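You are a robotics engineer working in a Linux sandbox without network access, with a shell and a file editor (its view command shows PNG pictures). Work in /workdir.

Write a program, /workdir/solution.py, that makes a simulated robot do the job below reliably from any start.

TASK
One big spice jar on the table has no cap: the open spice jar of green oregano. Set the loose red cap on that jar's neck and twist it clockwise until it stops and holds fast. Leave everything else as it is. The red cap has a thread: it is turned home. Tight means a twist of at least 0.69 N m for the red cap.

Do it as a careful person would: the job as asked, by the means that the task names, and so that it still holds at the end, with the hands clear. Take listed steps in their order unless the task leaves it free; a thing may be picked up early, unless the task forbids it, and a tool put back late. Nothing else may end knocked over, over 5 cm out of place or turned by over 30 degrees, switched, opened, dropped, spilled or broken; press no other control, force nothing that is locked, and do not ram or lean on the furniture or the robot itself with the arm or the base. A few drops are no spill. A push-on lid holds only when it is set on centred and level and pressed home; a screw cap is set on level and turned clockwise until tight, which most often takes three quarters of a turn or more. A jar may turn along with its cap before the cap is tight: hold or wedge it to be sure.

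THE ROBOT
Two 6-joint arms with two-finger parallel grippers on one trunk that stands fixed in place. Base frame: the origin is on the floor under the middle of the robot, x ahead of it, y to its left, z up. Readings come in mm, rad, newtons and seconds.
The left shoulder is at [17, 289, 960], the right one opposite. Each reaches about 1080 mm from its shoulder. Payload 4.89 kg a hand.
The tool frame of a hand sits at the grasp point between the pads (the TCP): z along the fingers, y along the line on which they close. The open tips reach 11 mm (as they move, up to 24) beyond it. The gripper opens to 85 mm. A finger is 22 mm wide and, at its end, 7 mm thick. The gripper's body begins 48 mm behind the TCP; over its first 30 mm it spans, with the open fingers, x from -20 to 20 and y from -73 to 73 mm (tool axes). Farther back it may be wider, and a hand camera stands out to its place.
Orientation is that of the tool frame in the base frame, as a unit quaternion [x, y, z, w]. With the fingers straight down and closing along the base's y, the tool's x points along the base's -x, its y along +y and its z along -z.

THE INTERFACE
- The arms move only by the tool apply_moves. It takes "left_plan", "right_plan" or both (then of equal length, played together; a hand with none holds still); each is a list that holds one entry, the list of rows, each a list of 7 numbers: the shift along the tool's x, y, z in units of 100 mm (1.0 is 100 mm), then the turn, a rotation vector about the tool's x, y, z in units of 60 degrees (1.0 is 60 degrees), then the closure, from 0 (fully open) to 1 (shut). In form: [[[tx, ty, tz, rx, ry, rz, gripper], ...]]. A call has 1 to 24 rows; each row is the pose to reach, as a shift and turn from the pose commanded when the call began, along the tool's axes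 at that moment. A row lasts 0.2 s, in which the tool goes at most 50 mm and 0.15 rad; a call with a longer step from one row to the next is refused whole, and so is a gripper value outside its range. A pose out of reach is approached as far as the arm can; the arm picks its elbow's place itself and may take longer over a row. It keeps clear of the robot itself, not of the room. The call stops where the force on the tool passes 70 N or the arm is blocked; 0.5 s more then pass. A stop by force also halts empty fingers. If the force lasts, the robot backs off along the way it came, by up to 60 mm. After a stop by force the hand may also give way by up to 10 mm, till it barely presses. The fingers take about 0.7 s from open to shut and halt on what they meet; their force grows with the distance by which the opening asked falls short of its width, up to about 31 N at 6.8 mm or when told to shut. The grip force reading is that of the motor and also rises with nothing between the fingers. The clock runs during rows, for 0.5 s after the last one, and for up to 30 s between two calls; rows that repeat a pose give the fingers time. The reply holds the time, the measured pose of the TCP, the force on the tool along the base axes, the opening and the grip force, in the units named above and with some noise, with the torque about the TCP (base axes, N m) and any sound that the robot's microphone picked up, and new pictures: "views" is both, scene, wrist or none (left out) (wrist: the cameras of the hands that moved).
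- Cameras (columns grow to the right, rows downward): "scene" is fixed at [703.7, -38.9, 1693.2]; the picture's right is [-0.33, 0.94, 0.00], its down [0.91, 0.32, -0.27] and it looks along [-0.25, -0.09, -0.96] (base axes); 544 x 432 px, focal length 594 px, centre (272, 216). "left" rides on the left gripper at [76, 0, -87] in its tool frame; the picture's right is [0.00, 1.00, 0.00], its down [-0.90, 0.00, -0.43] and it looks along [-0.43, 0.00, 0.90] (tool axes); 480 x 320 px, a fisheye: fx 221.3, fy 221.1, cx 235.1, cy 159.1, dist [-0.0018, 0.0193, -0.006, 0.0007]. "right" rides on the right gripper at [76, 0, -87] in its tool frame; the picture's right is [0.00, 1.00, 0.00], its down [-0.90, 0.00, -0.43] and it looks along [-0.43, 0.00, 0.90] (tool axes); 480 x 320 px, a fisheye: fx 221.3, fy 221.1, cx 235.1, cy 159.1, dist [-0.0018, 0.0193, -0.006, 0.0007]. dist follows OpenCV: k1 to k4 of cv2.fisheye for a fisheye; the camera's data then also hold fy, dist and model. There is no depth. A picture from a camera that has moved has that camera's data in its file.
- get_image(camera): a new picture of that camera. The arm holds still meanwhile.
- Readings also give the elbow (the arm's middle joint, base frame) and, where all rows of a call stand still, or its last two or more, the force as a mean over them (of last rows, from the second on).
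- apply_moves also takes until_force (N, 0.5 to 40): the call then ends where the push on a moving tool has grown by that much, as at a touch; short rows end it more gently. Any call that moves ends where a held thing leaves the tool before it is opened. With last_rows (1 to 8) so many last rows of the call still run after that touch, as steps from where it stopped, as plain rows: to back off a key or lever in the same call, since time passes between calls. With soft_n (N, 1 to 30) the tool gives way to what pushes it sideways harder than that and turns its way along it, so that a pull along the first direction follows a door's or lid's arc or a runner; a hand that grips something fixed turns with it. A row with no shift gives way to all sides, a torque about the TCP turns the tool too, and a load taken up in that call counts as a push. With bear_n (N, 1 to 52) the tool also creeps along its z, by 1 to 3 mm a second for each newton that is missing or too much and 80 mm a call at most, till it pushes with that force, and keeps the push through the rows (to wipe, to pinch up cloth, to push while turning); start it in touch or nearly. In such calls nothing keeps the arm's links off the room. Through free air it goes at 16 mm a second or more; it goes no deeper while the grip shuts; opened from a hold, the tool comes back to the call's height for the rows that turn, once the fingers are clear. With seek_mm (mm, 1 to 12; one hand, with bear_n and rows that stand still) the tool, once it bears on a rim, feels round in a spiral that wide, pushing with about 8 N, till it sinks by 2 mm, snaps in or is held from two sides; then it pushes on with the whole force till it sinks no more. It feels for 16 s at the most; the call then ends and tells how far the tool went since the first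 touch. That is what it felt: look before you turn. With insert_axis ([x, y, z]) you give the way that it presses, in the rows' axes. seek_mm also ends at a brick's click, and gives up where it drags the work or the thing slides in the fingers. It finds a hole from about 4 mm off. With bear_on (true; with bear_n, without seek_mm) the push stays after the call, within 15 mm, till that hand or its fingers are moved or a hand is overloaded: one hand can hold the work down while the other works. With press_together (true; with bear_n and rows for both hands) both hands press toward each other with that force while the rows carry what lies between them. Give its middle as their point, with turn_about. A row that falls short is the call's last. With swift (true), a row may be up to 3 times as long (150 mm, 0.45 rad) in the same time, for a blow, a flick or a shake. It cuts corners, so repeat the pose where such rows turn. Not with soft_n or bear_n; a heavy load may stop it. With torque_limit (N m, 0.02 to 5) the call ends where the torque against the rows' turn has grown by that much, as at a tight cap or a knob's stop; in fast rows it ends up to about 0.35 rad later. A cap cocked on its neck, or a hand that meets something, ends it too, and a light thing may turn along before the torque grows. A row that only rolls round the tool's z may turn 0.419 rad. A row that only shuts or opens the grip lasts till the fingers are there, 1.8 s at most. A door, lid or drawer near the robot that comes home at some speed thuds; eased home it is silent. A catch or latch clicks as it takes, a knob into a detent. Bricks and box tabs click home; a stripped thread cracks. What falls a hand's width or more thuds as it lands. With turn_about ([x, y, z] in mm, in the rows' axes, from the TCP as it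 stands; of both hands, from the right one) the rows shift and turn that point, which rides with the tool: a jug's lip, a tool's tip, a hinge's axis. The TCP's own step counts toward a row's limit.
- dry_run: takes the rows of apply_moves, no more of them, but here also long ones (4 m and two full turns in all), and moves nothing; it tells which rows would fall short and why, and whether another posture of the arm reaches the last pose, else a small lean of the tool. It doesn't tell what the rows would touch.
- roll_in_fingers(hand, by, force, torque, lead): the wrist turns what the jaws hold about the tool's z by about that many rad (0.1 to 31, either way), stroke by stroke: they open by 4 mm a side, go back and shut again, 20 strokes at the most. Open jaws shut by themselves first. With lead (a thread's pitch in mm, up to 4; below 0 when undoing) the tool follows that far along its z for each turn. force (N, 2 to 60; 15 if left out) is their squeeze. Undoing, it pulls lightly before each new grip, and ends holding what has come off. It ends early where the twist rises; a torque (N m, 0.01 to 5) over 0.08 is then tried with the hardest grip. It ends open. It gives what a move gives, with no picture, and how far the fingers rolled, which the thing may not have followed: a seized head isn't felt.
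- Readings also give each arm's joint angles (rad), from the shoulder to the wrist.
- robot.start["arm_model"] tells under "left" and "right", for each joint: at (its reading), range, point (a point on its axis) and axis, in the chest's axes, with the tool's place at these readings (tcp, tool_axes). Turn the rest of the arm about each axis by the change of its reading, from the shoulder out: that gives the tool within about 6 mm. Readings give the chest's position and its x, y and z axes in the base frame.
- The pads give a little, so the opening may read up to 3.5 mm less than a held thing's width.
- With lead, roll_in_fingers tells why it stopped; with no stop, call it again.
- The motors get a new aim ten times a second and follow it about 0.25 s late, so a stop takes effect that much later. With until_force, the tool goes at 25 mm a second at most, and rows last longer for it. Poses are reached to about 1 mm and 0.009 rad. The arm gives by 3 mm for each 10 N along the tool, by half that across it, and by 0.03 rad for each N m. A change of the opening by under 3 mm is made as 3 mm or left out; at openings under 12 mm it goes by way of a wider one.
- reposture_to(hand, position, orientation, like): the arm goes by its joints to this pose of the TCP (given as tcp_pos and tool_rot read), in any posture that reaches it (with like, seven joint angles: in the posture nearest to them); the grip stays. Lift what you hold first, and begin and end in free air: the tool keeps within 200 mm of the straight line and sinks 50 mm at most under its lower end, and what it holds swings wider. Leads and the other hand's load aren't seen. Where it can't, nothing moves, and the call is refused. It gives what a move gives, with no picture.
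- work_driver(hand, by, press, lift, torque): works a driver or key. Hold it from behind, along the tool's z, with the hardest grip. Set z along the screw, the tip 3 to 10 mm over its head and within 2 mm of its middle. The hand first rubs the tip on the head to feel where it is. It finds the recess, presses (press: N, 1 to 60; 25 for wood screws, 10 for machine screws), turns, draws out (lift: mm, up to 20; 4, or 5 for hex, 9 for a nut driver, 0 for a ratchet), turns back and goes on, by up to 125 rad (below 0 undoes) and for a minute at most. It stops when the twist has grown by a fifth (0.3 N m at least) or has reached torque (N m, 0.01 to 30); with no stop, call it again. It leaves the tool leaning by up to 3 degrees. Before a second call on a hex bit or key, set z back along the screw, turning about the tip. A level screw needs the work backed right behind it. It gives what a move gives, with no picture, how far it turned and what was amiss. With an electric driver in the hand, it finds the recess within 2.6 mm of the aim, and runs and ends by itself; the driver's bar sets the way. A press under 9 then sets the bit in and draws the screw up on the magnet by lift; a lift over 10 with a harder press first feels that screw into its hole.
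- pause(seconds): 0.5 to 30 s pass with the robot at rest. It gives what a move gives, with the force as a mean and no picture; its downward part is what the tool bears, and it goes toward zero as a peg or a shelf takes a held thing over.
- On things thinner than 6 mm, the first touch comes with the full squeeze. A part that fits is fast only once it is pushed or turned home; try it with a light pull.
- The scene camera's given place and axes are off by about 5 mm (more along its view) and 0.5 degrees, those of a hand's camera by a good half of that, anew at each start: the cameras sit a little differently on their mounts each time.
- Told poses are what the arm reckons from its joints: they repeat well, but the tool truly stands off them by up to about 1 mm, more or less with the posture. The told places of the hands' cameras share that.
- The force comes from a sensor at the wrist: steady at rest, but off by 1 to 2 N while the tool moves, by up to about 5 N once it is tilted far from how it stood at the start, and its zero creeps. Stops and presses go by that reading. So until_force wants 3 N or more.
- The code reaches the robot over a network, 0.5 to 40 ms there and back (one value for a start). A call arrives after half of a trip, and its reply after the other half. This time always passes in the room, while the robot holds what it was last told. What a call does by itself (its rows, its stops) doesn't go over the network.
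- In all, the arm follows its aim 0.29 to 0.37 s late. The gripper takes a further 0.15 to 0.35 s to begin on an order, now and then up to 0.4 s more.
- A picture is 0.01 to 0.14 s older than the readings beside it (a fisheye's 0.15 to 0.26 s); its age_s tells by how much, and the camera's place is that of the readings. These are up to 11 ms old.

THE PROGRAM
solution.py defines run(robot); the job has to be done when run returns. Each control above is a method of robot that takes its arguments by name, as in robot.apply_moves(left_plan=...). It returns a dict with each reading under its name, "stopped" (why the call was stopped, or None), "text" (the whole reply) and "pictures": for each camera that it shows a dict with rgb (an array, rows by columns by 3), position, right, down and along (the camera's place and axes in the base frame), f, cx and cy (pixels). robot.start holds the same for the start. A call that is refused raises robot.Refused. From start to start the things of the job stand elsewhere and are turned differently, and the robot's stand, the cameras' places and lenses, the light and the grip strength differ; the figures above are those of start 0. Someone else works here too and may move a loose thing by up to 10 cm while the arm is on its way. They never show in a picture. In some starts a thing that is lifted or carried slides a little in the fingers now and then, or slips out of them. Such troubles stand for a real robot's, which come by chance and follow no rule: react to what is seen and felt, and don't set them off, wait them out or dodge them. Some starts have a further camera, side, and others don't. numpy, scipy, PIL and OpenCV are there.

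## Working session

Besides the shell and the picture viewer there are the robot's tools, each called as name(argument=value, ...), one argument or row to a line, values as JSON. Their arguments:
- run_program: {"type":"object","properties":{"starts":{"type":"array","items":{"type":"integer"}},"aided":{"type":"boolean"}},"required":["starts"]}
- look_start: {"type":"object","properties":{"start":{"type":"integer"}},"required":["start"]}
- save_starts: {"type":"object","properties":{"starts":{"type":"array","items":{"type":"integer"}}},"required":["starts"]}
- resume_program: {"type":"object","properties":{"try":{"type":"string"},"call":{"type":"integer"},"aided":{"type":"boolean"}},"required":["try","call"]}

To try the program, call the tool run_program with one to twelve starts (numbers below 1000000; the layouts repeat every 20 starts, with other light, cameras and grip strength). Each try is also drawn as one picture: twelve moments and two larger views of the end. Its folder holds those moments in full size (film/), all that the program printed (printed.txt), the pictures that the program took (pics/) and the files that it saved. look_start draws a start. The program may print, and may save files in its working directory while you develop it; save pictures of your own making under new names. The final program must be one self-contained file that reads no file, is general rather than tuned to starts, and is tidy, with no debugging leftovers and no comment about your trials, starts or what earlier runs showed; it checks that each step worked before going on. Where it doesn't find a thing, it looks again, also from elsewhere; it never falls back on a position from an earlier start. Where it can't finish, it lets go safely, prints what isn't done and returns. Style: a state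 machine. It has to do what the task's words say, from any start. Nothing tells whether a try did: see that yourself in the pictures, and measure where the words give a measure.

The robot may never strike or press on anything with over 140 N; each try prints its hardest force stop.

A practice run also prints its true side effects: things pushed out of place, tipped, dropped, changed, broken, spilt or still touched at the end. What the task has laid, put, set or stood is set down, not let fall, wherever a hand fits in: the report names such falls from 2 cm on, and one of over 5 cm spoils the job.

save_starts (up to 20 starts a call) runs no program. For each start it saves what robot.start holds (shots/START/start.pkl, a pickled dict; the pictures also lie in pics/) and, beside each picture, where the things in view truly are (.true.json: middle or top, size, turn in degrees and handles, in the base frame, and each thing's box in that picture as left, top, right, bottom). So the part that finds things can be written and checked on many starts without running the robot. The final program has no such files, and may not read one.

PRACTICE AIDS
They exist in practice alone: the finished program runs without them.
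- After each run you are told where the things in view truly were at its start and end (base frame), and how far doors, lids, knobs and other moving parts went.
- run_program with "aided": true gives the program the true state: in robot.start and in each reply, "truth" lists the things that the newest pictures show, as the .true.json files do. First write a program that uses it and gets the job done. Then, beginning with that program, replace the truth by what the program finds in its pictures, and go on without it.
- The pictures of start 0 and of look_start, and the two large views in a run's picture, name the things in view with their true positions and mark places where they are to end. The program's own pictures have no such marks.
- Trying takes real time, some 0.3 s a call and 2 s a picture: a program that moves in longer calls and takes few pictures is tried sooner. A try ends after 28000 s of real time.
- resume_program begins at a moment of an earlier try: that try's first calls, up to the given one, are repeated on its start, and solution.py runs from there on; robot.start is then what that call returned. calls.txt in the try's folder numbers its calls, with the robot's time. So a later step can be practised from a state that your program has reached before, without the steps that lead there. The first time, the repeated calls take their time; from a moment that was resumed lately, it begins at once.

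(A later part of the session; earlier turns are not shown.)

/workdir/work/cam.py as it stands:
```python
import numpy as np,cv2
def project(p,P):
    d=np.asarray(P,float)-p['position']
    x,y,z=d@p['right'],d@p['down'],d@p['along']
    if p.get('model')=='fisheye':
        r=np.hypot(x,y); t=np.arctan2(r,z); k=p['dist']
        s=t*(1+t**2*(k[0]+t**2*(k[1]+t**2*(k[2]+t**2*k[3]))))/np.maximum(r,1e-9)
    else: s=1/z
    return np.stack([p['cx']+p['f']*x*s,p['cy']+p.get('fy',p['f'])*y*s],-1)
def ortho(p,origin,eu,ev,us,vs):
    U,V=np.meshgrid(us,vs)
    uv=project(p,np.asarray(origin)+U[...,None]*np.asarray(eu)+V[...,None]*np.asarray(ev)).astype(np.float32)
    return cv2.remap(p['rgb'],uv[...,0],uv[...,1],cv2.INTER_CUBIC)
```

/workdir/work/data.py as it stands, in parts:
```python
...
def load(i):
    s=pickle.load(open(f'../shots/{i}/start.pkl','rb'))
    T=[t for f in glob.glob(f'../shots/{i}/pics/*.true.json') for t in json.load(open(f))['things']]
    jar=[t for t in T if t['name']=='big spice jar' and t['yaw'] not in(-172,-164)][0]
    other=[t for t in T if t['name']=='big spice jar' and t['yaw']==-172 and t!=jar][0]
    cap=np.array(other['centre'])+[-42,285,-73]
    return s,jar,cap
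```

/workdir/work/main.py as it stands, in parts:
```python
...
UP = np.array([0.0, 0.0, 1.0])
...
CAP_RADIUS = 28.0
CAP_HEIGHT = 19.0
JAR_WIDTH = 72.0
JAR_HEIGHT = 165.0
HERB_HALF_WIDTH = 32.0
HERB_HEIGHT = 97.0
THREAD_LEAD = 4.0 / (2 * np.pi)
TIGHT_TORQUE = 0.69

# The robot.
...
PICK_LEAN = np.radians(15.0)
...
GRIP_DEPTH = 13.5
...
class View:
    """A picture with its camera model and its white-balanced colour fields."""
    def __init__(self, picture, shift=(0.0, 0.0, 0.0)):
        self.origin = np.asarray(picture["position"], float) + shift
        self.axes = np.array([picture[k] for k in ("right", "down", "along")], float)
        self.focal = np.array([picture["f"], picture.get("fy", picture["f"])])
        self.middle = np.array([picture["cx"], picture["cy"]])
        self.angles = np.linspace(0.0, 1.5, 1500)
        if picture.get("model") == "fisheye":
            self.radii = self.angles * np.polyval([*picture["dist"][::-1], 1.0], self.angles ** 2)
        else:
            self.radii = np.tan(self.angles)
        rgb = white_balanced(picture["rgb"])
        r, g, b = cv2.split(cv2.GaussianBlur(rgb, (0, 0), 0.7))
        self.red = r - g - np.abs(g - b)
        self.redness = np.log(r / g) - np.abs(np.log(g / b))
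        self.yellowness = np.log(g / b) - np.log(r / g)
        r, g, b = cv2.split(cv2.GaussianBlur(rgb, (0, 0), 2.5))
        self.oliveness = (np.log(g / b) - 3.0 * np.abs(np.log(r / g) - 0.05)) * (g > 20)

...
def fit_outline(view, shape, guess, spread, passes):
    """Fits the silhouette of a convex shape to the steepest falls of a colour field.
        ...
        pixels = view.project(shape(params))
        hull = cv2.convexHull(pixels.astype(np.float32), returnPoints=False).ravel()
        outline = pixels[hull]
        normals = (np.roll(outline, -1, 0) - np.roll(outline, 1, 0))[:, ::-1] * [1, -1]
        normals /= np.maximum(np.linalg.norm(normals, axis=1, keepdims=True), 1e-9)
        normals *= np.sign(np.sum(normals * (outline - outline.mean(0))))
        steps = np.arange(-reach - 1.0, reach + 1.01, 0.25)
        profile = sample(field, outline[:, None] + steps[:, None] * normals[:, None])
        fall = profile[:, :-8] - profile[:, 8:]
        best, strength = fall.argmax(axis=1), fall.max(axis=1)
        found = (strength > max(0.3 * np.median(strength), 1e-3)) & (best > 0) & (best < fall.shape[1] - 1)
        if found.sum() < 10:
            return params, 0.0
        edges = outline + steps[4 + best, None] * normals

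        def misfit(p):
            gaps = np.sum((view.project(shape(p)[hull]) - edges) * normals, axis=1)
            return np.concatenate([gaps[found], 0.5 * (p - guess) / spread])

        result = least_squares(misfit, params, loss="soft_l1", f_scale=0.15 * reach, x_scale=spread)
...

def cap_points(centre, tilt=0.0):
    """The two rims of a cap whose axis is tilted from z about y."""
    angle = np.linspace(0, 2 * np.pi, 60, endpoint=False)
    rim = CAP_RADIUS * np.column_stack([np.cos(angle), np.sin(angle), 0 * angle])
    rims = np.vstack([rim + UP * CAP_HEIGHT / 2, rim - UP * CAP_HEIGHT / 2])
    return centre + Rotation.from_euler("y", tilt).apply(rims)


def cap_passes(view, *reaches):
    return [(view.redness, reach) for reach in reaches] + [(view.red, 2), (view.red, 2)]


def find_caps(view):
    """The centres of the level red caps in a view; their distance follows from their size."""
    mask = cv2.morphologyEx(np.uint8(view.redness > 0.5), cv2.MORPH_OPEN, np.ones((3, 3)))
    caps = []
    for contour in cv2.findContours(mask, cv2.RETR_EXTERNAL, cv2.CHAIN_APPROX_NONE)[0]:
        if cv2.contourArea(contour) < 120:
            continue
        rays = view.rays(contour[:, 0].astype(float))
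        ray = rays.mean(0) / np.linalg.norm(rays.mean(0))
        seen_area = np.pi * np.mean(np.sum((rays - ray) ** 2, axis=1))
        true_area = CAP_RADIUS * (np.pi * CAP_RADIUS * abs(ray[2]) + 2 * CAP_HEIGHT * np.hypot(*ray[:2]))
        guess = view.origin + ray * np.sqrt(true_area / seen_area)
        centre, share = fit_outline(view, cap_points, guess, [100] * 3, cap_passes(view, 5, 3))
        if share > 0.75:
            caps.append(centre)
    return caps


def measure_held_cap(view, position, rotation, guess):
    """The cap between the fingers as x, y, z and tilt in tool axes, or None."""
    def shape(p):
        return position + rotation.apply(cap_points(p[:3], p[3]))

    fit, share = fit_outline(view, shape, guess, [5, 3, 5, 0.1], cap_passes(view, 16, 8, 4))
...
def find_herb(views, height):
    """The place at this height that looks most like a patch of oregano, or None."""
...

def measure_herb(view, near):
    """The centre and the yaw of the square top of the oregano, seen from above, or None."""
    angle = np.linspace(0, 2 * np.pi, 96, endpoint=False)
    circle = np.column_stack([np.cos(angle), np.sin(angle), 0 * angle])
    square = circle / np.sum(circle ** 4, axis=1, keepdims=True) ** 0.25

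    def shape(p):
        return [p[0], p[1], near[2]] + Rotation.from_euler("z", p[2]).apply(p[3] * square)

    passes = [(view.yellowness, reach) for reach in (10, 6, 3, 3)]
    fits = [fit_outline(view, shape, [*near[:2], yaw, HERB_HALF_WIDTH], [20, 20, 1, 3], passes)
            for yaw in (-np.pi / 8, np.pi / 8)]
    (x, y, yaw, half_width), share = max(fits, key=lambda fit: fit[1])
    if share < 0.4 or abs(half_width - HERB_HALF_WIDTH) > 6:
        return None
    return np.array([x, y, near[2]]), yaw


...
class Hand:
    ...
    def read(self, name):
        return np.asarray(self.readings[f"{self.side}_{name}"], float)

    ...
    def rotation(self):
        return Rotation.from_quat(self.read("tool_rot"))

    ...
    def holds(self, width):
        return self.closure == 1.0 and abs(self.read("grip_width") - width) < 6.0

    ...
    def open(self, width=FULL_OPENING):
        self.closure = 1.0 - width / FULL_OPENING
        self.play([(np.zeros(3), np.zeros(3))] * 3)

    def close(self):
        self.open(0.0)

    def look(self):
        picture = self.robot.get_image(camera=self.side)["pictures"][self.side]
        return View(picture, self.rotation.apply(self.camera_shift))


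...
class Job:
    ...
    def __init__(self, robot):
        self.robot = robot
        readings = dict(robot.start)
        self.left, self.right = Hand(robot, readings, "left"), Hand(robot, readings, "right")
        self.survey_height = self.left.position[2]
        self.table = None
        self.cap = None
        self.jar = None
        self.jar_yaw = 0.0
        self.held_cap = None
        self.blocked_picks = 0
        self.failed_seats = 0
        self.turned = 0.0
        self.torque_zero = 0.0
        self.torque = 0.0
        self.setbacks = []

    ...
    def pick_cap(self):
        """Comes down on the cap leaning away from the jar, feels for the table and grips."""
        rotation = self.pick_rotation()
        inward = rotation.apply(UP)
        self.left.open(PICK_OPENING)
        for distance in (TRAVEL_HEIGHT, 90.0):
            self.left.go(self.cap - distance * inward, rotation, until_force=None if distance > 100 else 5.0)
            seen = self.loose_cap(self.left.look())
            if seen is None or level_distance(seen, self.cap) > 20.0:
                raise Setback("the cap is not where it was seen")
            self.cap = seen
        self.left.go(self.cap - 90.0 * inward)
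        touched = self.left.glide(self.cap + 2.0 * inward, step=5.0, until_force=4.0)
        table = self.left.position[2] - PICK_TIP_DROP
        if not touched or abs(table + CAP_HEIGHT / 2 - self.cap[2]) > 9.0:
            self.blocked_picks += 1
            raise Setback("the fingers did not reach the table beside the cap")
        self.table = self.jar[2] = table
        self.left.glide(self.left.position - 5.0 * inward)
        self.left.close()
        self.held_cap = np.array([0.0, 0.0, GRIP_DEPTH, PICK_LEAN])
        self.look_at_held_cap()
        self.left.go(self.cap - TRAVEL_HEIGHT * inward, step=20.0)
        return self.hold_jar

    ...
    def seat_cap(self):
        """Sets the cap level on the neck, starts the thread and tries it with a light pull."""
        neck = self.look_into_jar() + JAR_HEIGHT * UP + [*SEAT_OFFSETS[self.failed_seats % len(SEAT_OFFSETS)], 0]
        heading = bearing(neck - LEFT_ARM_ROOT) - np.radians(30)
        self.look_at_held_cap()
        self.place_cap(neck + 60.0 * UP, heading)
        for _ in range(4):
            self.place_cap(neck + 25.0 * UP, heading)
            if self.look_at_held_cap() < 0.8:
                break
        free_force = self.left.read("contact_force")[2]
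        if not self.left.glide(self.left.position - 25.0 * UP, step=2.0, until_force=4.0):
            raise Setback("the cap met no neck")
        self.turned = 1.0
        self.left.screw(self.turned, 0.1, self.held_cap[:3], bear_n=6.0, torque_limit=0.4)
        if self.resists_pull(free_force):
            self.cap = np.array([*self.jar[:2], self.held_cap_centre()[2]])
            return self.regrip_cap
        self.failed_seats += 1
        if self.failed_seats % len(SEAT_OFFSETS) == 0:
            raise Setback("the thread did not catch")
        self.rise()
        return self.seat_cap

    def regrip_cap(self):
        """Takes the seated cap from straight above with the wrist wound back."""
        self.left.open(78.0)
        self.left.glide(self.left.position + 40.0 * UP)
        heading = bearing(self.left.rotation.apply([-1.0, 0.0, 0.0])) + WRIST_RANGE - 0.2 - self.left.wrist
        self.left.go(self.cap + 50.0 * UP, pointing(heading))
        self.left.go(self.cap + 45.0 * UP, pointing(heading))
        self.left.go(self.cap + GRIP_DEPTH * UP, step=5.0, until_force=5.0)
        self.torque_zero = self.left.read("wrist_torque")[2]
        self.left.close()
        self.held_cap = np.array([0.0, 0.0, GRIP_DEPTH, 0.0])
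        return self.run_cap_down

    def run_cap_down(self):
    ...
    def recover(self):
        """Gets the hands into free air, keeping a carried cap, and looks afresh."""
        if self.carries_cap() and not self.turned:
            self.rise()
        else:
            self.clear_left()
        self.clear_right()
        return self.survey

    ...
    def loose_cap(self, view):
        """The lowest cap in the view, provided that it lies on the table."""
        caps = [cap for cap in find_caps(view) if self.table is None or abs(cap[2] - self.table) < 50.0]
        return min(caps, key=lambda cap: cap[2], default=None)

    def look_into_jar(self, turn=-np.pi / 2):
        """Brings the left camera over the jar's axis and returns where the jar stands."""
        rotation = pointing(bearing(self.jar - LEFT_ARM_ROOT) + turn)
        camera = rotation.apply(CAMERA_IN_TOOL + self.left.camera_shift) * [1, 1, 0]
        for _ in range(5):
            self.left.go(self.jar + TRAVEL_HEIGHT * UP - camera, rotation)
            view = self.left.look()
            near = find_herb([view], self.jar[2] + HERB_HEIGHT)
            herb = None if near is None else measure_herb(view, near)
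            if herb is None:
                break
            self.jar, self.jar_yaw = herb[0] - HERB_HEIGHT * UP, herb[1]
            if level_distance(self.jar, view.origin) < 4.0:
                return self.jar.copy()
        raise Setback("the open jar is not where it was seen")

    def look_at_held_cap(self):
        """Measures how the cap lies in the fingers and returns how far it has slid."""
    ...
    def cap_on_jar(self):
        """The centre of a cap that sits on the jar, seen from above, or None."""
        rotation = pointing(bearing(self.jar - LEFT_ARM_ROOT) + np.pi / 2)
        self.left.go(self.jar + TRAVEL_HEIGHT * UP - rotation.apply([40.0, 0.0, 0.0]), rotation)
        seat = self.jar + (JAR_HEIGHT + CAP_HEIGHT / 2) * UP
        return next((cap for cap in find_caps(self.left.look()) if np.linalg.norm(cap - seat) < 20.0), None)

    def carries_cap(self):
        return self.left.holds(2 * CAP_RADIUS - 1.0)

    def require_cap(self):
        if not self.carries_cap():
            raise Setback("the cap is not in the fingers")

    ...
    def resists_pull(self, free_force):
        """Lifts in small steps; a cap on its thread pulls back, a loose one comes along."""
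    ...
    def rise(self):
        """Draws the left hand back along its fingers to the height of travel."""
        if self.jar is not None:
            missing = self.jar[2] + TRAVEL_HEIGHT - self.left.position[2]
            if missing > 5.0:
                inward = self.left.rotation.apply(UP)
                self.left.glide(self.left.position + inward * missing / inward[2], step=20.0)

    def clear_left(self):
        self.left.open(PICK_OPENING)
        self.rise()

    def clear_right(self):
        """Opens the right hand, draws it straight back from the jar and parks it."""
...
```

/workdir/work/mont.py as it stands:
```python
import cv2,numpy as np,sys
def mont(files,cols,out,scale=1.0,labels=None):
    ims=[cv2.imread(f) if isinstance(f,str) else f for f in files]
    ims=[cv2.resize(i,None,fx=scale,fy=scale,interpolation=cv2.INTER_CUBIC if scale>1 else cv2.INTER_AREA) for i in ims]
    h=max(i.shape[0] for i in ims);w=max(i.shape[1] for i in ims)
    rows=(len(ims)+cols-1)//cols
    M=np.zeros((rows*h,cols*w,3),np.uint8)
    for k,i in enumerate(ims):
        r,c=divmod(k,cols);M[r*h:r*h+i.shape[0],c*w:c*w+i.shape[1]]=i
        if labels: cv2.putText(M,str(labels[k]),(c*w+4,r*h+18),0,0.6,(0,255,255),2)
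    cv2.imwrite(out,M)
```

View /workdir/work/a.png

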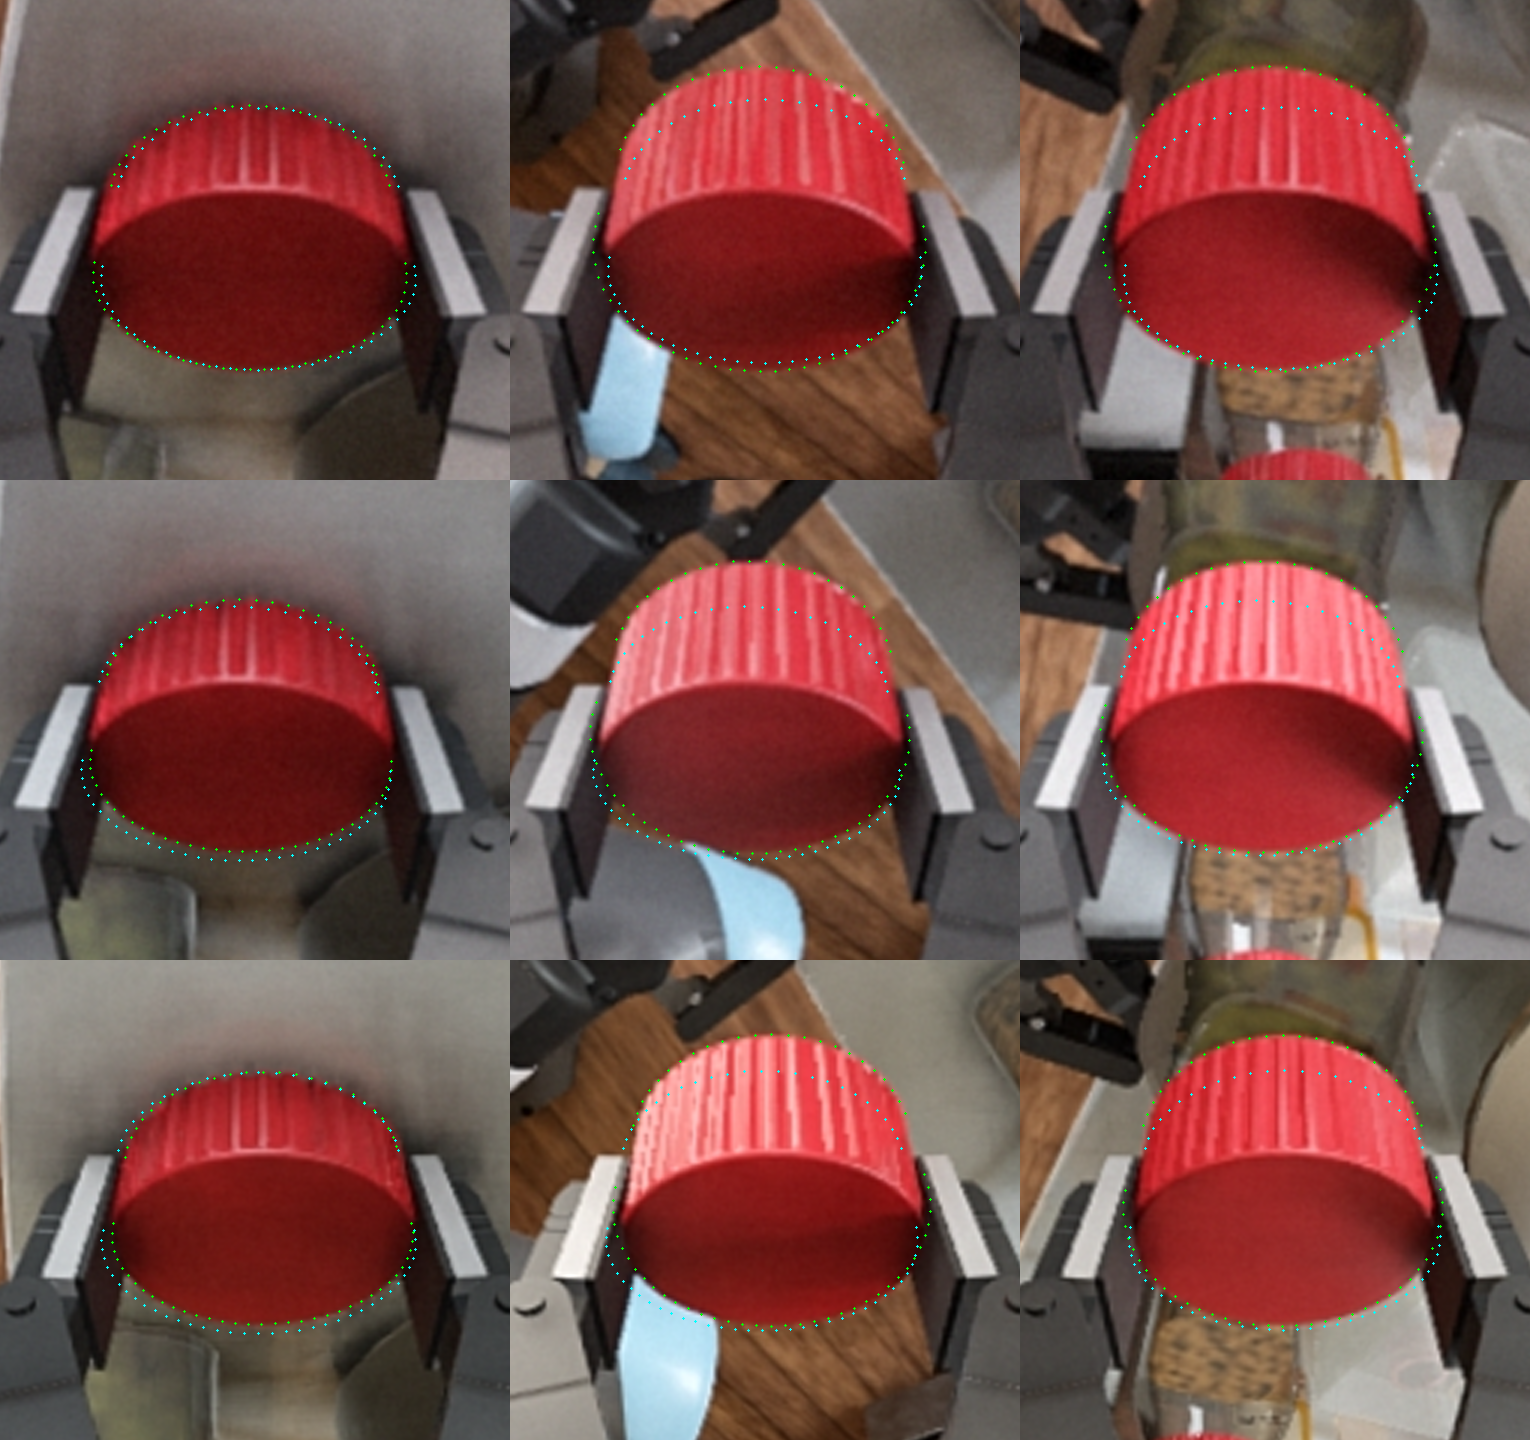

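```bash
cd /workdir/work; cat > t4.py <<'EOF'
import sys,pickle,glob
from main import *
np.set_printoptions(precision=1,suppress=True)
def pts(top,tilt,H,r=28.0,r2=None):
    angle = np.linspace(0, 2 * np.pi, 60, endpoint=False)
    rim = np.column_stack([np.cos(angle), np.sin(angle), 0 * angle])
    return top+Rotation.from_euler('y',tilt).apply(np.vstack([r*rim,(r2 or r)*rim+UP*H]))
for f in sorted(glob.glob('../runs/011*/log.pkl')):
    L=[e for e in pickle.load(open(f,'rb')) if e['tag']=='measure_held_cap'][:3]
    for i,e in enumerate(L):
        s=e['state'];p=np.array(s['left_tcp_pos']);R=Rotation.from_quat(s['left_tool_rot'])
        v=View(e['pic'],R.apply(e['shift']))
        tr=R.inv().apply(np.array(e['cap']['centre'])-p)-9.5*Rotation.from_euler('y',PICK_LEAN).apply(UP)
        sh=lambda q:p+R.apply(pts(q[:3],PICK_LEAN,q[3]))
        fit,share=fit_outline(v,sh,[*tr,19 if i==0 else 30],[5,5,5,5],cap_passes(v,16,8,4))
        sh=lambda q:p+R.apply(pts(q[:3],q[3],19 if i==0 else 31))
        fit2,share2=fit_outline(v,sh,[*tr,PICK_LEAN],[5,5,5,.1],cap_passes(v,16,8,4))
        print(tr,fit[:3]-tr,round(fit[3],1),round(share,2),'|',fit2[:3]-tr,round(np.degrees(fit2[3]),1),round(share2,2),e['shift'])
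# jar outline height
for f in sorted(glob.glob('../runs/011*/log.pkl')):
    L=[e for e in pickle.load(open(f,'rb')) if e['tag']=='measure_herb' and e['state_name']=='measure_jar']
    for e in L:
        v=View(e['pic']);j=np.array(e['jar']['centre'])
        r=measure_herb(v,np.array([j[0],j[1],857]))
        print(e['n'],'cam off',(v.origin-j)[:2],'err',None if r is None else (r[0]-j)[:2])
EOF
python t4.py; python - <<'EOF'
import pickle,glob,cv2,numpy as np
from cam import ortho
from mont import mont
ims=[]
for f in sorted(glob.glob('../runs/011*/log.pkl')):
    L=[e for e in pickle.load(open(f,'rb')) if e['tag']=='measure_herb']
    for e in [L[0],L[2],L[4],L[-1]]:
        j=np.array(e['jar']['centre'])
        u=np.arange(-50,50,.25)
        im=ortho(e['pic'],[j[0],j[1],920],[1,0,0],[0,-1,0],u,u)[...,::-1].copy()
        im=np.uint8(255*(im/255.)**0.7)
        cv2.drawMarker(im,(200,200),(255,255,255));ims.append(im)
mont(ims,4,'a.png')
EOF
```

```text
[-3.3  0.2  4.4] [ 0.2 -1.5  0. ] 19.1 0.89 | [ 0.2 -1.5  0.3] 14.3 0.85 [-1.1  0.4  0. ]
[-2.8  0.6  5.1] [-0.7 -1.  -1. ] 30.1 0.87 | [-1.4 -1.  -0.4] 14.8 0.85 [-1.1  0.4  0. ]
[-3.7  0.7  4.6] [ 0.5 -1.8 -0.5] 30.3 0.87 | [-0.1 -1.9 -0.3] 15.6 0.89 [-1.1  0.4  0. ]
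[-1.8 -0.2  4.1] [0.2 0.8 2.8] 18.5 0.98 | [-0.4  0.8  3.4] 14.8 0.98 [ 4.1  3.4 -0. ]
[-2.1  0.2  4.6] [0.8 0.6 1.8] 29.5 0.97 | [-0.6  0.6  2.7] 15.7 0.89 [ 4.1  3.4 -0. ]
[-1.4 -0.   4.6] [-0.3  0.7  1.8] 29.6 0.92 | [-1.6  0.6  2.4] 16.0 0.87 [ 4.1  3.4 -0. ]
[-1.4  0.4  4. ] [-1.6  0.7  4.3] 18.4 0.95 | [-2.3  0.8  4.9] 14.7 0.94 [ 1.5 -0.6 -0. ]
[-1.5 -0.4  4.9] [-0.7  1.9  2.8] 28.8 0.94 | [-2.6  1.9  4. ] 15.9 0.84 [ 1.5 -0.6 -0. ]
[-1.8  1.3  5.1] [-1.2 -0.2  2.8] 29.2 0.89 | [-2.9 -0.2  3.6] 16.5 0.89 [ 1.5 -0.6 -0. ]
7 cam off [-12.2 -13.7] err [ 1.5 -1.3]
9 cam off [ 1.7 -1.2] err [-2.7 -3.5]
11 cam off [-3.1 -4.8] err [-1.1 -2. ]
14 cam off [-1.2 -2.8] err [0.3 2.4]
16 cam off [-0.3  2.6] err [-0.8  0.9]
7 cam off [-6.3 -3.9] err [7.9 1.1]
9 cam off [8.7 0.7] err [3.3 0. ]
11 cam off [ 2.3 -0.2] err [ 5.3 -0.1]
14 cam off [ 6.6 -0.6] err [-7.1 -2.2]
16 cam off [-7.5 -3.1] err [-2.6 -1.8]
18 cam off [-1.4 -2.1] err [-5.  -1.7]
7 cam off [ 12.2 -12.7] err [-2.5  3.2]
9 cam off [-4.1  4.7] err [ 1.8 -1.5]
11 cam off [ 3.1 -3.5] err [-1.  1.]
13 cam off [-1.5  1.4] err [ 0.8 -0.2]
16 cam off [ 2.6 -1.7] err [-0.  -4.9]
18 cam off [ 0.8 -4.3] err [ 0.5 -3.7]
```

View /workdir/work/a.png

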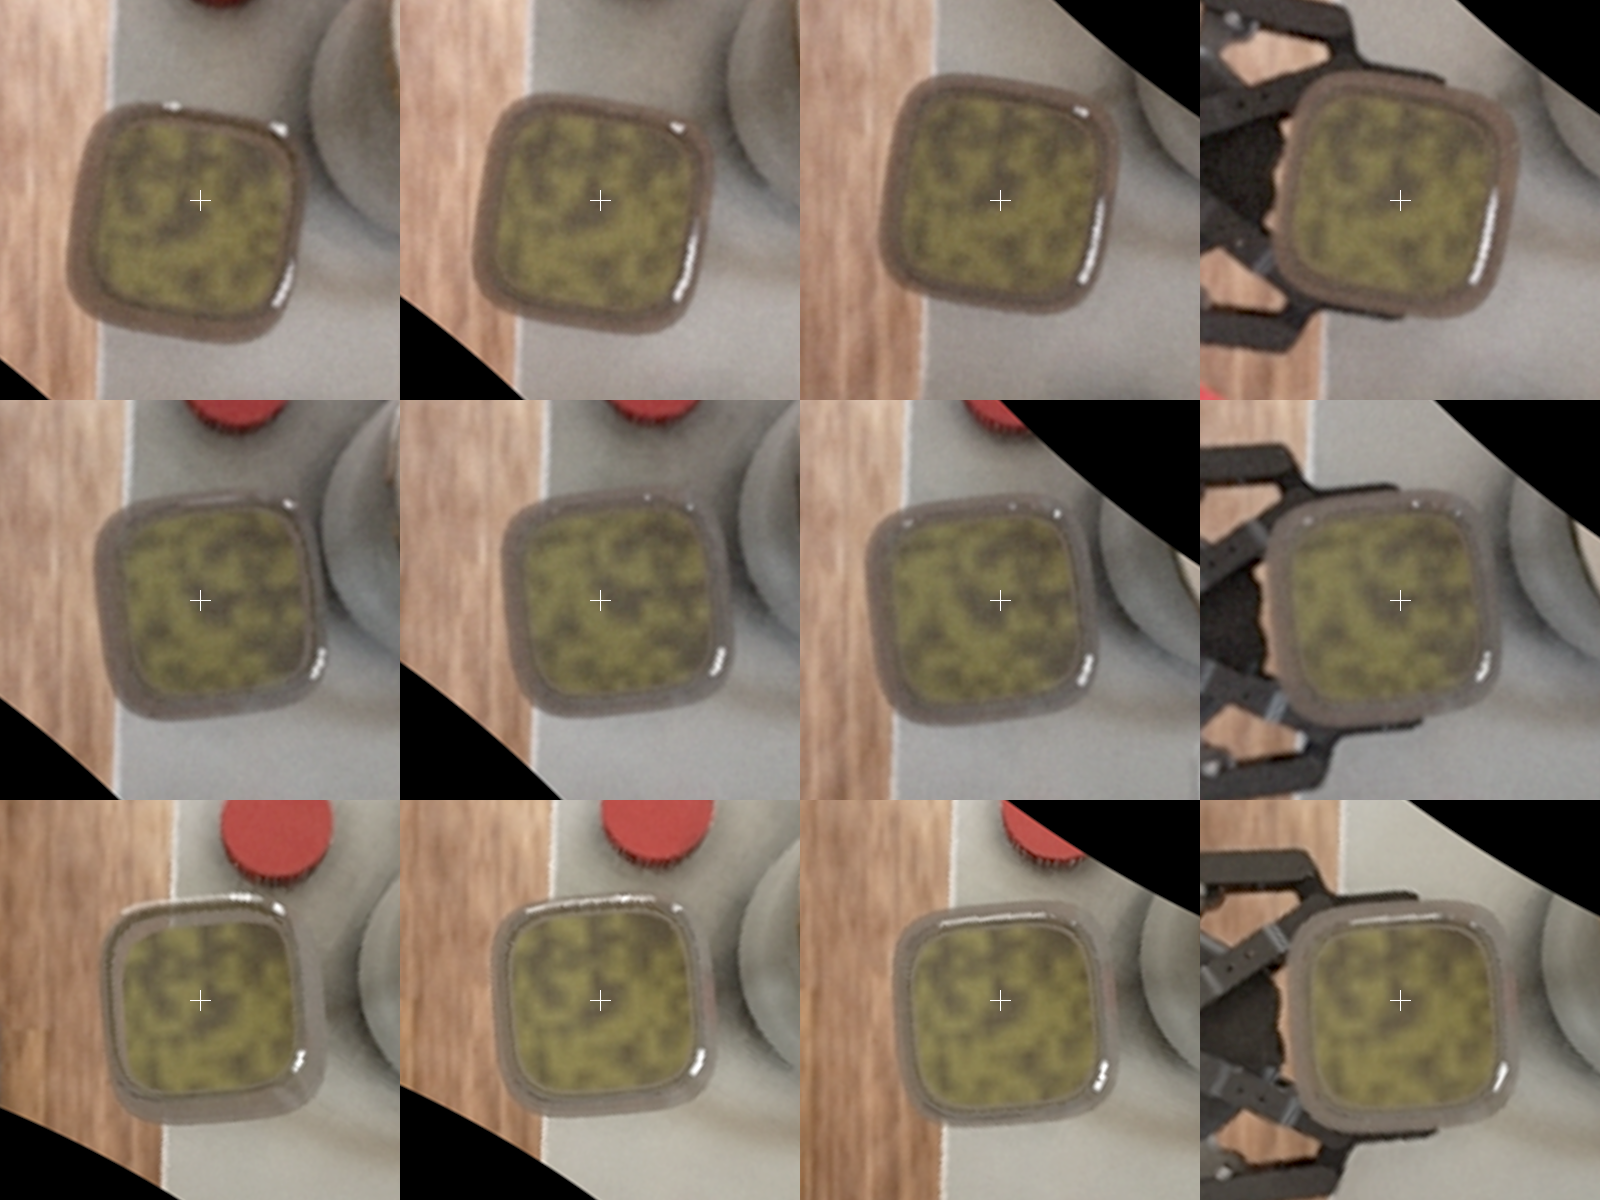

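```bash
cd /workdir/work; python - <<'EOF'
s=open('main.py').read()
s=s.replace("""        fall = profile[:, :-8] - profile[:, 8:]
""","""        fall = profile[:, :-8] - profile[:, 8:]
        if fall.ndim == 3:
            fall = np.linalg.norm(fall, axis=2)
""")
s=s.replace("""        r, g, b = cv2.split(cv2.GaussianBlur(rgb, (0, 0), 0.7))
        self.red =""","""        self.colour = cv2.GaussianBlur(rgb, (0, 0), 0.7)
        r, g, b = cv2.split(self.colour)
        self.red =""")
open('main.py','w').write(s)
EOF
cat > t5.py <<'EOF'
import sys,pickle,glob
from main import *
np.set_printoptions(precision=1,suppress=True,linewidth=200)
def sq(h,power):
    angle = np.linspace(0, 2 * np.pi, 96, endpoint=False)
    circle = np.column_stack([np.cos(angle), np.sin(angle), 0 * angle])
    square = circle / np.sum(np.abs(circle) ** power, axis=1, keepdims=True) ** (1/power)
    return lambda p:[p[0], p[1], h] + Rotation.from_euler("z", p[2]).apply(p[3] * square)
for power in (4,4.6,5.2):
  print('power',power)
  for f in sorted(glob.glob('../runs/011*/log.pkl'))+sorted(glob.glob('../runs/010*start[15]*/log.pkl')):
    L=[e for e in pickle.load(open(f,'rb')) if e['tag'] in('measure_herb','jar')]
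    A=[];E1=[];E2=[];X=[]
    for e in L:
        v=View(e['pic']);jt=e.get('jar') or max([t for t in e['truth'] if t['name']=='big spice jar'],key=lambda t:t['centre'][1]);j=np.array(jt['centre'])
        R=Rotation.from_quat(e['state']['left_tool_rot']).as_matrix()[:2,:2]
        near=find_herb([v],910)
        fits=[fit_outline(v,sq(910,power),[*near[:2],y,24.4],[20,20,1,2],[(v.yellowness,r) for r in (10,6,3,3)]) for y in(-.39,.39)]
        p1,s1=max(fits,key=lambda f:f[1])
        p2,s2=fit_outline(v,sq(880,power),[*p1[:3],36],[5,5,.2,2],[(v.colour,r) for r in (4,2,2)])
        A.append(np.hstack([R,(v.origin-j)[:2,None]]));E1.append(p1[:2]-j[:2]);E2.append(p2[:2]-j[:2])
        X.append([p1[3],s1*10,(np.degrees(p1[2])-jt['yaw']+45)%90-45,p2[3],s2*10,(np.degrees(p2[2])-jt['yaw']+45)%90-45])
    A=np.vstack(A);o=''
    for E in(E1,E2):
        E=np.hstack(E);c=np.linalg.lstsq(A,E,rcond=None)[0];r=E-A@c;o+=f' shift{c[:2]} gain{c[2]:.2f} rms{r.std():.2f} max{abs(r).max():.1f} |'
    X=np.array(X);print(f[8:19],len(L),o,X.mean(0),'minshare',X[:,[1,4]].min(0),'yawmax',abs(X[:,[2,5]]).max(0))
EOF
python t5.py
```

```text
power 4
011_start10 15  shift[ 0.9 -1. ] gain0.18 rms0.67 max2.3 | shift[ 0.8 -1.8] gain0.17 rms1.02 max2.8 | [24.5  6.3  0.3 36.2  7.2 -1.4] minshare [5.4 5.4] yawmax [4.7 6.5]
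011_start11 14  shift[-3.6 -2.2] gain0.05 rms0.52 max1.5 | shift[-3.8 -2.3] gain0.06 rms0.61 max1.6 | [23.2  8.4 -0.4 35.6  7.6 -0.6] minshare [7.6 5.6] yawmax [1.4 0.8]
011_start12 15  shift[-2.   1.4] gain0.21 rms0.92 max3.4 | shift[-1.8  1.4] gain0.19 rms0.95 max3.2 | [22.9  9.3 -0.1 35.5  7.4 -0.6] minshare [8.7 5.3] yawmax [0.7 1.1]
010_start19 2  shift[-2.  -1.1] gain-0.29 rms0.19 max0.3 | shift[-1.4 -1.1] gain-0.12 rms0.09 max0.1 | [24.1  7.9 -1.  36.3  8.5  0.6] minshare [7.4 8.1] yawmax [1.3 0.7]
010_start51 2  shift[ 0.8 -1.6] gain0.13 rms0.20 max0.4 | shift[ 0.8 -2.1] gain0.05 rms0.00 max0.0 | [23.9  7.  -0.2 36.1  8.7 -0.5] minshare [6.8 8.6] yawmax [0.5 0.6]
power 4.6
011_start10 15  shift[ 1.  -0.9] gain0.17 rms0.65 max2.0 | shift[ 0.9 -1.8] gain0.18 rms0.97 max2.7 | [24.3  6.1  0.2 36.   7.2 -1.3] minshare [5.5 5. ] yawmax [5.2 6.3]
011_start11 14  shift[-3.6 -2.2] gain0.06 rms0.51 max1.4 | shift[-3.5 -2.9] gain0.07 rms0.76 max1.4 | [23.1  8.1 -0.7 35.7  7.6 -1.1] minshare [7.2 5. ] yawmax [1.4 2.3]
011_start12 15  shift[-2.   1.4] gain0.21 rms0.93 max3.5 | shift[-1.9  1.2] gain0.19 rms0.97 max3.2 | [22.7  9.1 -0.1 35.2  7.1 -0.8] minshare [8.1 4.5] yawmax [0.9 1.6]
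010_start19 2  shift[-2.  -1.1] gain-0.29 rms0.14 max0.2 | shift[-1.3 -1.2] gain-0.14 rms0.09 max0.1 | [23.9  7.8 -1.1 36.   8.   0.6] minshare [7.5 7.5] yawmax [1.4 0.9]
010_start51 2  shift[ 1.  -1.7] gain0.10 rms0.22 max0.5 | shift[ 0.8 -2.1] gain0.05 rms0.01 max0.0 | [23.6  6.9 -1.3 35.9  8.9 -0.7] minshare [6.6 8.8] yawmax [1.8 0.7]
power 5.2
011_start10 15  shift[ 1. -1.] gain0.18 rms0.64 max2.0 | shift[ 1.  -2.1] gain0.18 rms1.14 max2.9 | [24.2  6.1 -0.4 35.8  6.7 -1.4] minshare [5.4 4.6] yawmax [2.1 6.8]
011_start11 14  shift[-3.5 -2.2] gain0.06 rms0.52 max1.4 | shift[-3.3 -3.2] gain0.08 rms0.79 max1.6 | [23.   7.5 -0.9 35.8  7.2 -1.1] minshare [6.5 6.1] yawmax [2.6 1.8]
011_start12 15  shift[-1.9  1.4] gain0.20 rms0.93 max3.4 | shift[-1.4  0.8] gain0.15 rms1.04 max2.7 | [22.6  8.6 -0.1 35.4  6.4 -1.5] minshare [7.3 4.4] yawmax [1.3 2.7]
010_start19 2  shift[-1.9 -1. ] gain-0.28 rms0.18 max0.3 | shift[-1.3 -1.1] gain-0.12 rms0.11 max0.2 | [23.9  7.2 -0.7 35.9  7.   0.8] minshare [7.1 6.8] yawmax [0.8 1.2]
010_start51 2  shift[ 0.8 -1.6] gain0.20 rms0.21 max0.5 | shift[ 0.9 -2.1] gain0.05 rms0.00 max0.0 | [23.8  6.7  0.3 35.8  7.8 -0.8] minshare [6.7 7.6] yawmax [0.5 1. ]
```

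```bash
cd /workdir/work; python - <<'EOF'
s=open('main.py').read()
def rep(a,b,n=1):
    global s
    assert s.count(a)>=1,a
    s=s.replace(a,b)
rep("""        if fall.ndim == 3:
            fall = np.linalg.norm(fall, axis=2)
""","")
rep("""        self.colour = cv2.GaussianBlur(rgb, (0, 0), 0.7)
        r, g, b = cv2.split(self.colour)
""","""        r, g, b = cv2.split(cv2.GaussianBlur(rgb, (0, 0), 0.7))
""")
rep("""CAP_HEIGHT = 19.0
""","""CAP_HEIGHT = 19.0           # as it stands on the table; its centre is half of this under its top
CAP_FULL_HEIGHT = 29.6      # with the whole skirt, which shows once it is off the table
""")
rep("""HERB_HALF_WIDTH = 32.0
HERB_HEIGHT = 97.0
""","""HERB_HEIGHT = 97.0
MOUTH_HEIGHT = 143.0        # where the jar narrows and frames the view of the oregano from above
MOUTH_HALF_WIDTH = 24.7
""")
rep('''def cap_points(centre, tilt=0.0):
    """The two rims of a cap whose axis is tilted from z about y."""
    angle = np.linspace(0, 2 * np.pi, 60, endpoint=False)
    rim = CAP_RADIUS * np.column_stack([np.cos(angle), np.sin(angle), 0 * angle])
    rims = np.vstack([rim + UP * CAP_HEIGHT / 2, rim - UP * CAP_HEIGHT / 2])
    return centre + Rotation.from_euler("y", tilt).apply(rims)
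''','''def circle(count):
    angle = np.linspace(0, 2 * np.pi, count, endpoint=False)
    return np.column_stack([np.cos(angle), np.sin(angle), 0 * angle])


def cap_rims(height):
    """The two rims of an upright cap about its centre."""
    top = CAP_RADIUS * circle(60) + UP * CAP_HEIGHT / 2
    return np.vstack([top, top - UP * height])
''')
rep('''def find_caps(view):
    """The centres of the level red caps in a view; their distance follows from their size."""
''','''def find_caps(view, height):
    """The centres of the level red caps in a view; their distance follows from their size."""
    rims = cap_rims(height)
''')
rep("2 * CAP_HEIGHT * np.hypot","2 * height * np.hypot")
rep("fit_outline(view, cap_points, guess,","fit_outline(view, lambda p: p + rims, guess,")
rep('''    def shape(p):
        return position + rotation.apply(cap_points(p[:3], p[3]))
''','''    rims = cap_rims(CAP_FULL_HEIGHT)

    def shape(p):
        return position + rotation.apply(p[:3] + Rotation.from_euler("y", np.pi + p[3]).apply(rims))
''')
rep('''def measure_herb(view, near):
    """The centre and the yaw of the square top of the oregano, seen from above, or None."""
    angle = np.linspace(0, 2 * np.pi, 96, endpoint=False)
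    circle = np.column_stack([np.cos(angle), np.sin(angle), 0 * angle])
    square = circle / np.sum(circle ** 4, axis=1, keepdims=True) ** 0.25
''','''def measure_mouth(view, near):
    """The centre and the yaw of the rounded square through which the oregano shows, or None."""
    square = circle(96) / np.sum(circle(96) ** 4, axis=1, keepdims=True) ** 0.25
''')
rep("yaw, HERB_HALF_WIDTH], [20, 20, 1, 3]","yaw, MOUTH_HALF_WIDTH], [20, 20, 1, 2]")
rep("share < 0.4 or abs(half_width - HERB_HALF_WIDTH) > 6","share < 0.3 or abs(half_width - MOUTH_HALF_WIDTH) > 6")
rep('''            near = find_herb([view], self.jar[2] + HERB_HEIGHT)
            herb = None if near is None else measure_herb(view, near)
            if herb is None:
                break
            self.jar, self.jar_yaw = herb[0] - HERB_HEIGHT * UP, herb[1]
''','''            near = find_herb([view], self.jar[2] + MOUTH_HEIGHT)
            mouth = None if near is None else measure_mouth(view, near)
            if mouth is None:
                break
            self.jar, self.jar_yaw = mouth[0] - MOUTH_HEIGHT * UP, mouth[1]
''')
rep("find_caps(view) if self.table","find_caps(view, CAP_HEIGHT) if self.table")
rep('''        self.held_cap = np.array([0.0, 0.0, GRIP_DEPTH, PICK_LEAN])
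        self.look_at_held_cap()
''','''        self.held_cap = np.array([0.0, 0.0, GRIP_DEPTH, PICK_LEAN])
        self.require_cap()
''')
rep('''        return next((cap for cap in find_caps(self.left.look()) if np.linalg.norm(cap - seat) < 20.0), None)
''','''        caps = find_caps(self.left.look(), CAP_FULL_HEIGHT)
        return next((cap for cap in caps if np.linalg.norm(cap - seat) < 20.0), None)
''')
rep('''        if self.carries_cap() and not self.turned:
            self.rise()
        else:
            self.clear_left()
        self.clear_right()
''','''        if self.carries_cap() and not self.threaded:
            self.rise()
        else:
            self.clear_left()
            if self.right.holds(JAR_WIDTH - 2.0):
                self.cap = self.cap_on_jar()
                if self.cap is not None:
                    self.cap[2] = self.jar[2] + JAR_HEIGHT + CAP_HEIGHT / 2 + 2.0
                    return self.regrip_cap
        self.threaded = False
        self.clear_right()
''')
rep('''        self.turned = 0.0
''','''        self.threaded = False
        self.turned = 0.0
''')
rep('''        if self.resists_pull(free_force):
            self.cap =''','''        self.threaded = self.resists_pull(free_force)
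        if self.threaded:
            self.cap =''')
rep('''        self.torque_zero = self.left.read("wrist_torque")[2]
        self.left.close()
        self.held_cap = np.array([0.0, 0.0, GRIP_DEPTH, 0.0])
        return self.run_cap_down
''','''        self.torque_zero, free_force = self.left.read("wrist_torque")[2], self.left.read("contact_force")[2]
        self.left.close()
        self.held_cap = np.array([0.0, 0.0, GRIP_DEPTH, 0.0])
        if not self.threaded and not self.resists_pull(free_force):
            self.rise()
            return self.seat_cap
        self.threaded = True
        return self.run_cap_down
''')
open('main.py','w').write(s)
d=open('dbg.py').read().replace('measure_herb','measure_mouth')
open('dbg.py','w').write(d)
EOF
cat > mk.sh <<'EOF'
cd /workdir/work; cat main.py dbg.py $1 > ../solution.py; python -c "import ast;ast.parse(open('../solution.py').read())"
EOF
cat > summ.py <<'EOF'
import sys,glob,re,numpy as np
for d in sorted(glob.glob(f'/workdir/runs/{sys.argv[1]}_*')):
    L=open(d+'/notes.txt').read().split('\n'); st=None; out=[]; last=None; held=None; J0=C0=None
    for l in L:
        if l.startswith('STATE'): st=l[6:]
        if l.startswith('SETBACK'): out.append('\n   '+l[:90])
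        if 'measure_held_cap' in l: held=l.split('cap')[1].strip()
        m=re.search(r' J(\[.*?\])y(\S+)',l); c=re.search(r' C(\[.*?\])t(\d+)',l)
        if m and c:
            J=np.array(eval(m[1]));C=np.array(eval(c[1]))
            if J0 is not None and np.abs(J-J0).max()>8: out.append(f'\n   JAR MOVED {st} {l.split()[0]} {J0}->{J}')
            if C0 is not None and ' in[' not in l and np.abs(C-C0).max()>8: out.append(f'\n   CAP MOVED {st} {l.split()[0]} {C0}->{C} t{c[2]}')
            J0,C0=J,C
            if st=='seat_cap' and 'force on the tool changed' in l: out.append(f"\n   seat@{l.split()[0]} off{(C-J)[:2]} t{c[2]} true{re.search(r' in(.*?])',l)[1]} est{held}")
        if 'sound' in l.lower() or 'heard' in l: out.append('\n   '+l.split()[0]+' '+l[l.rfind("['"):][:100])
    print(d[14:],L[-2],*out)
EOF
sh mk.sh
```

```text
(no output)
```

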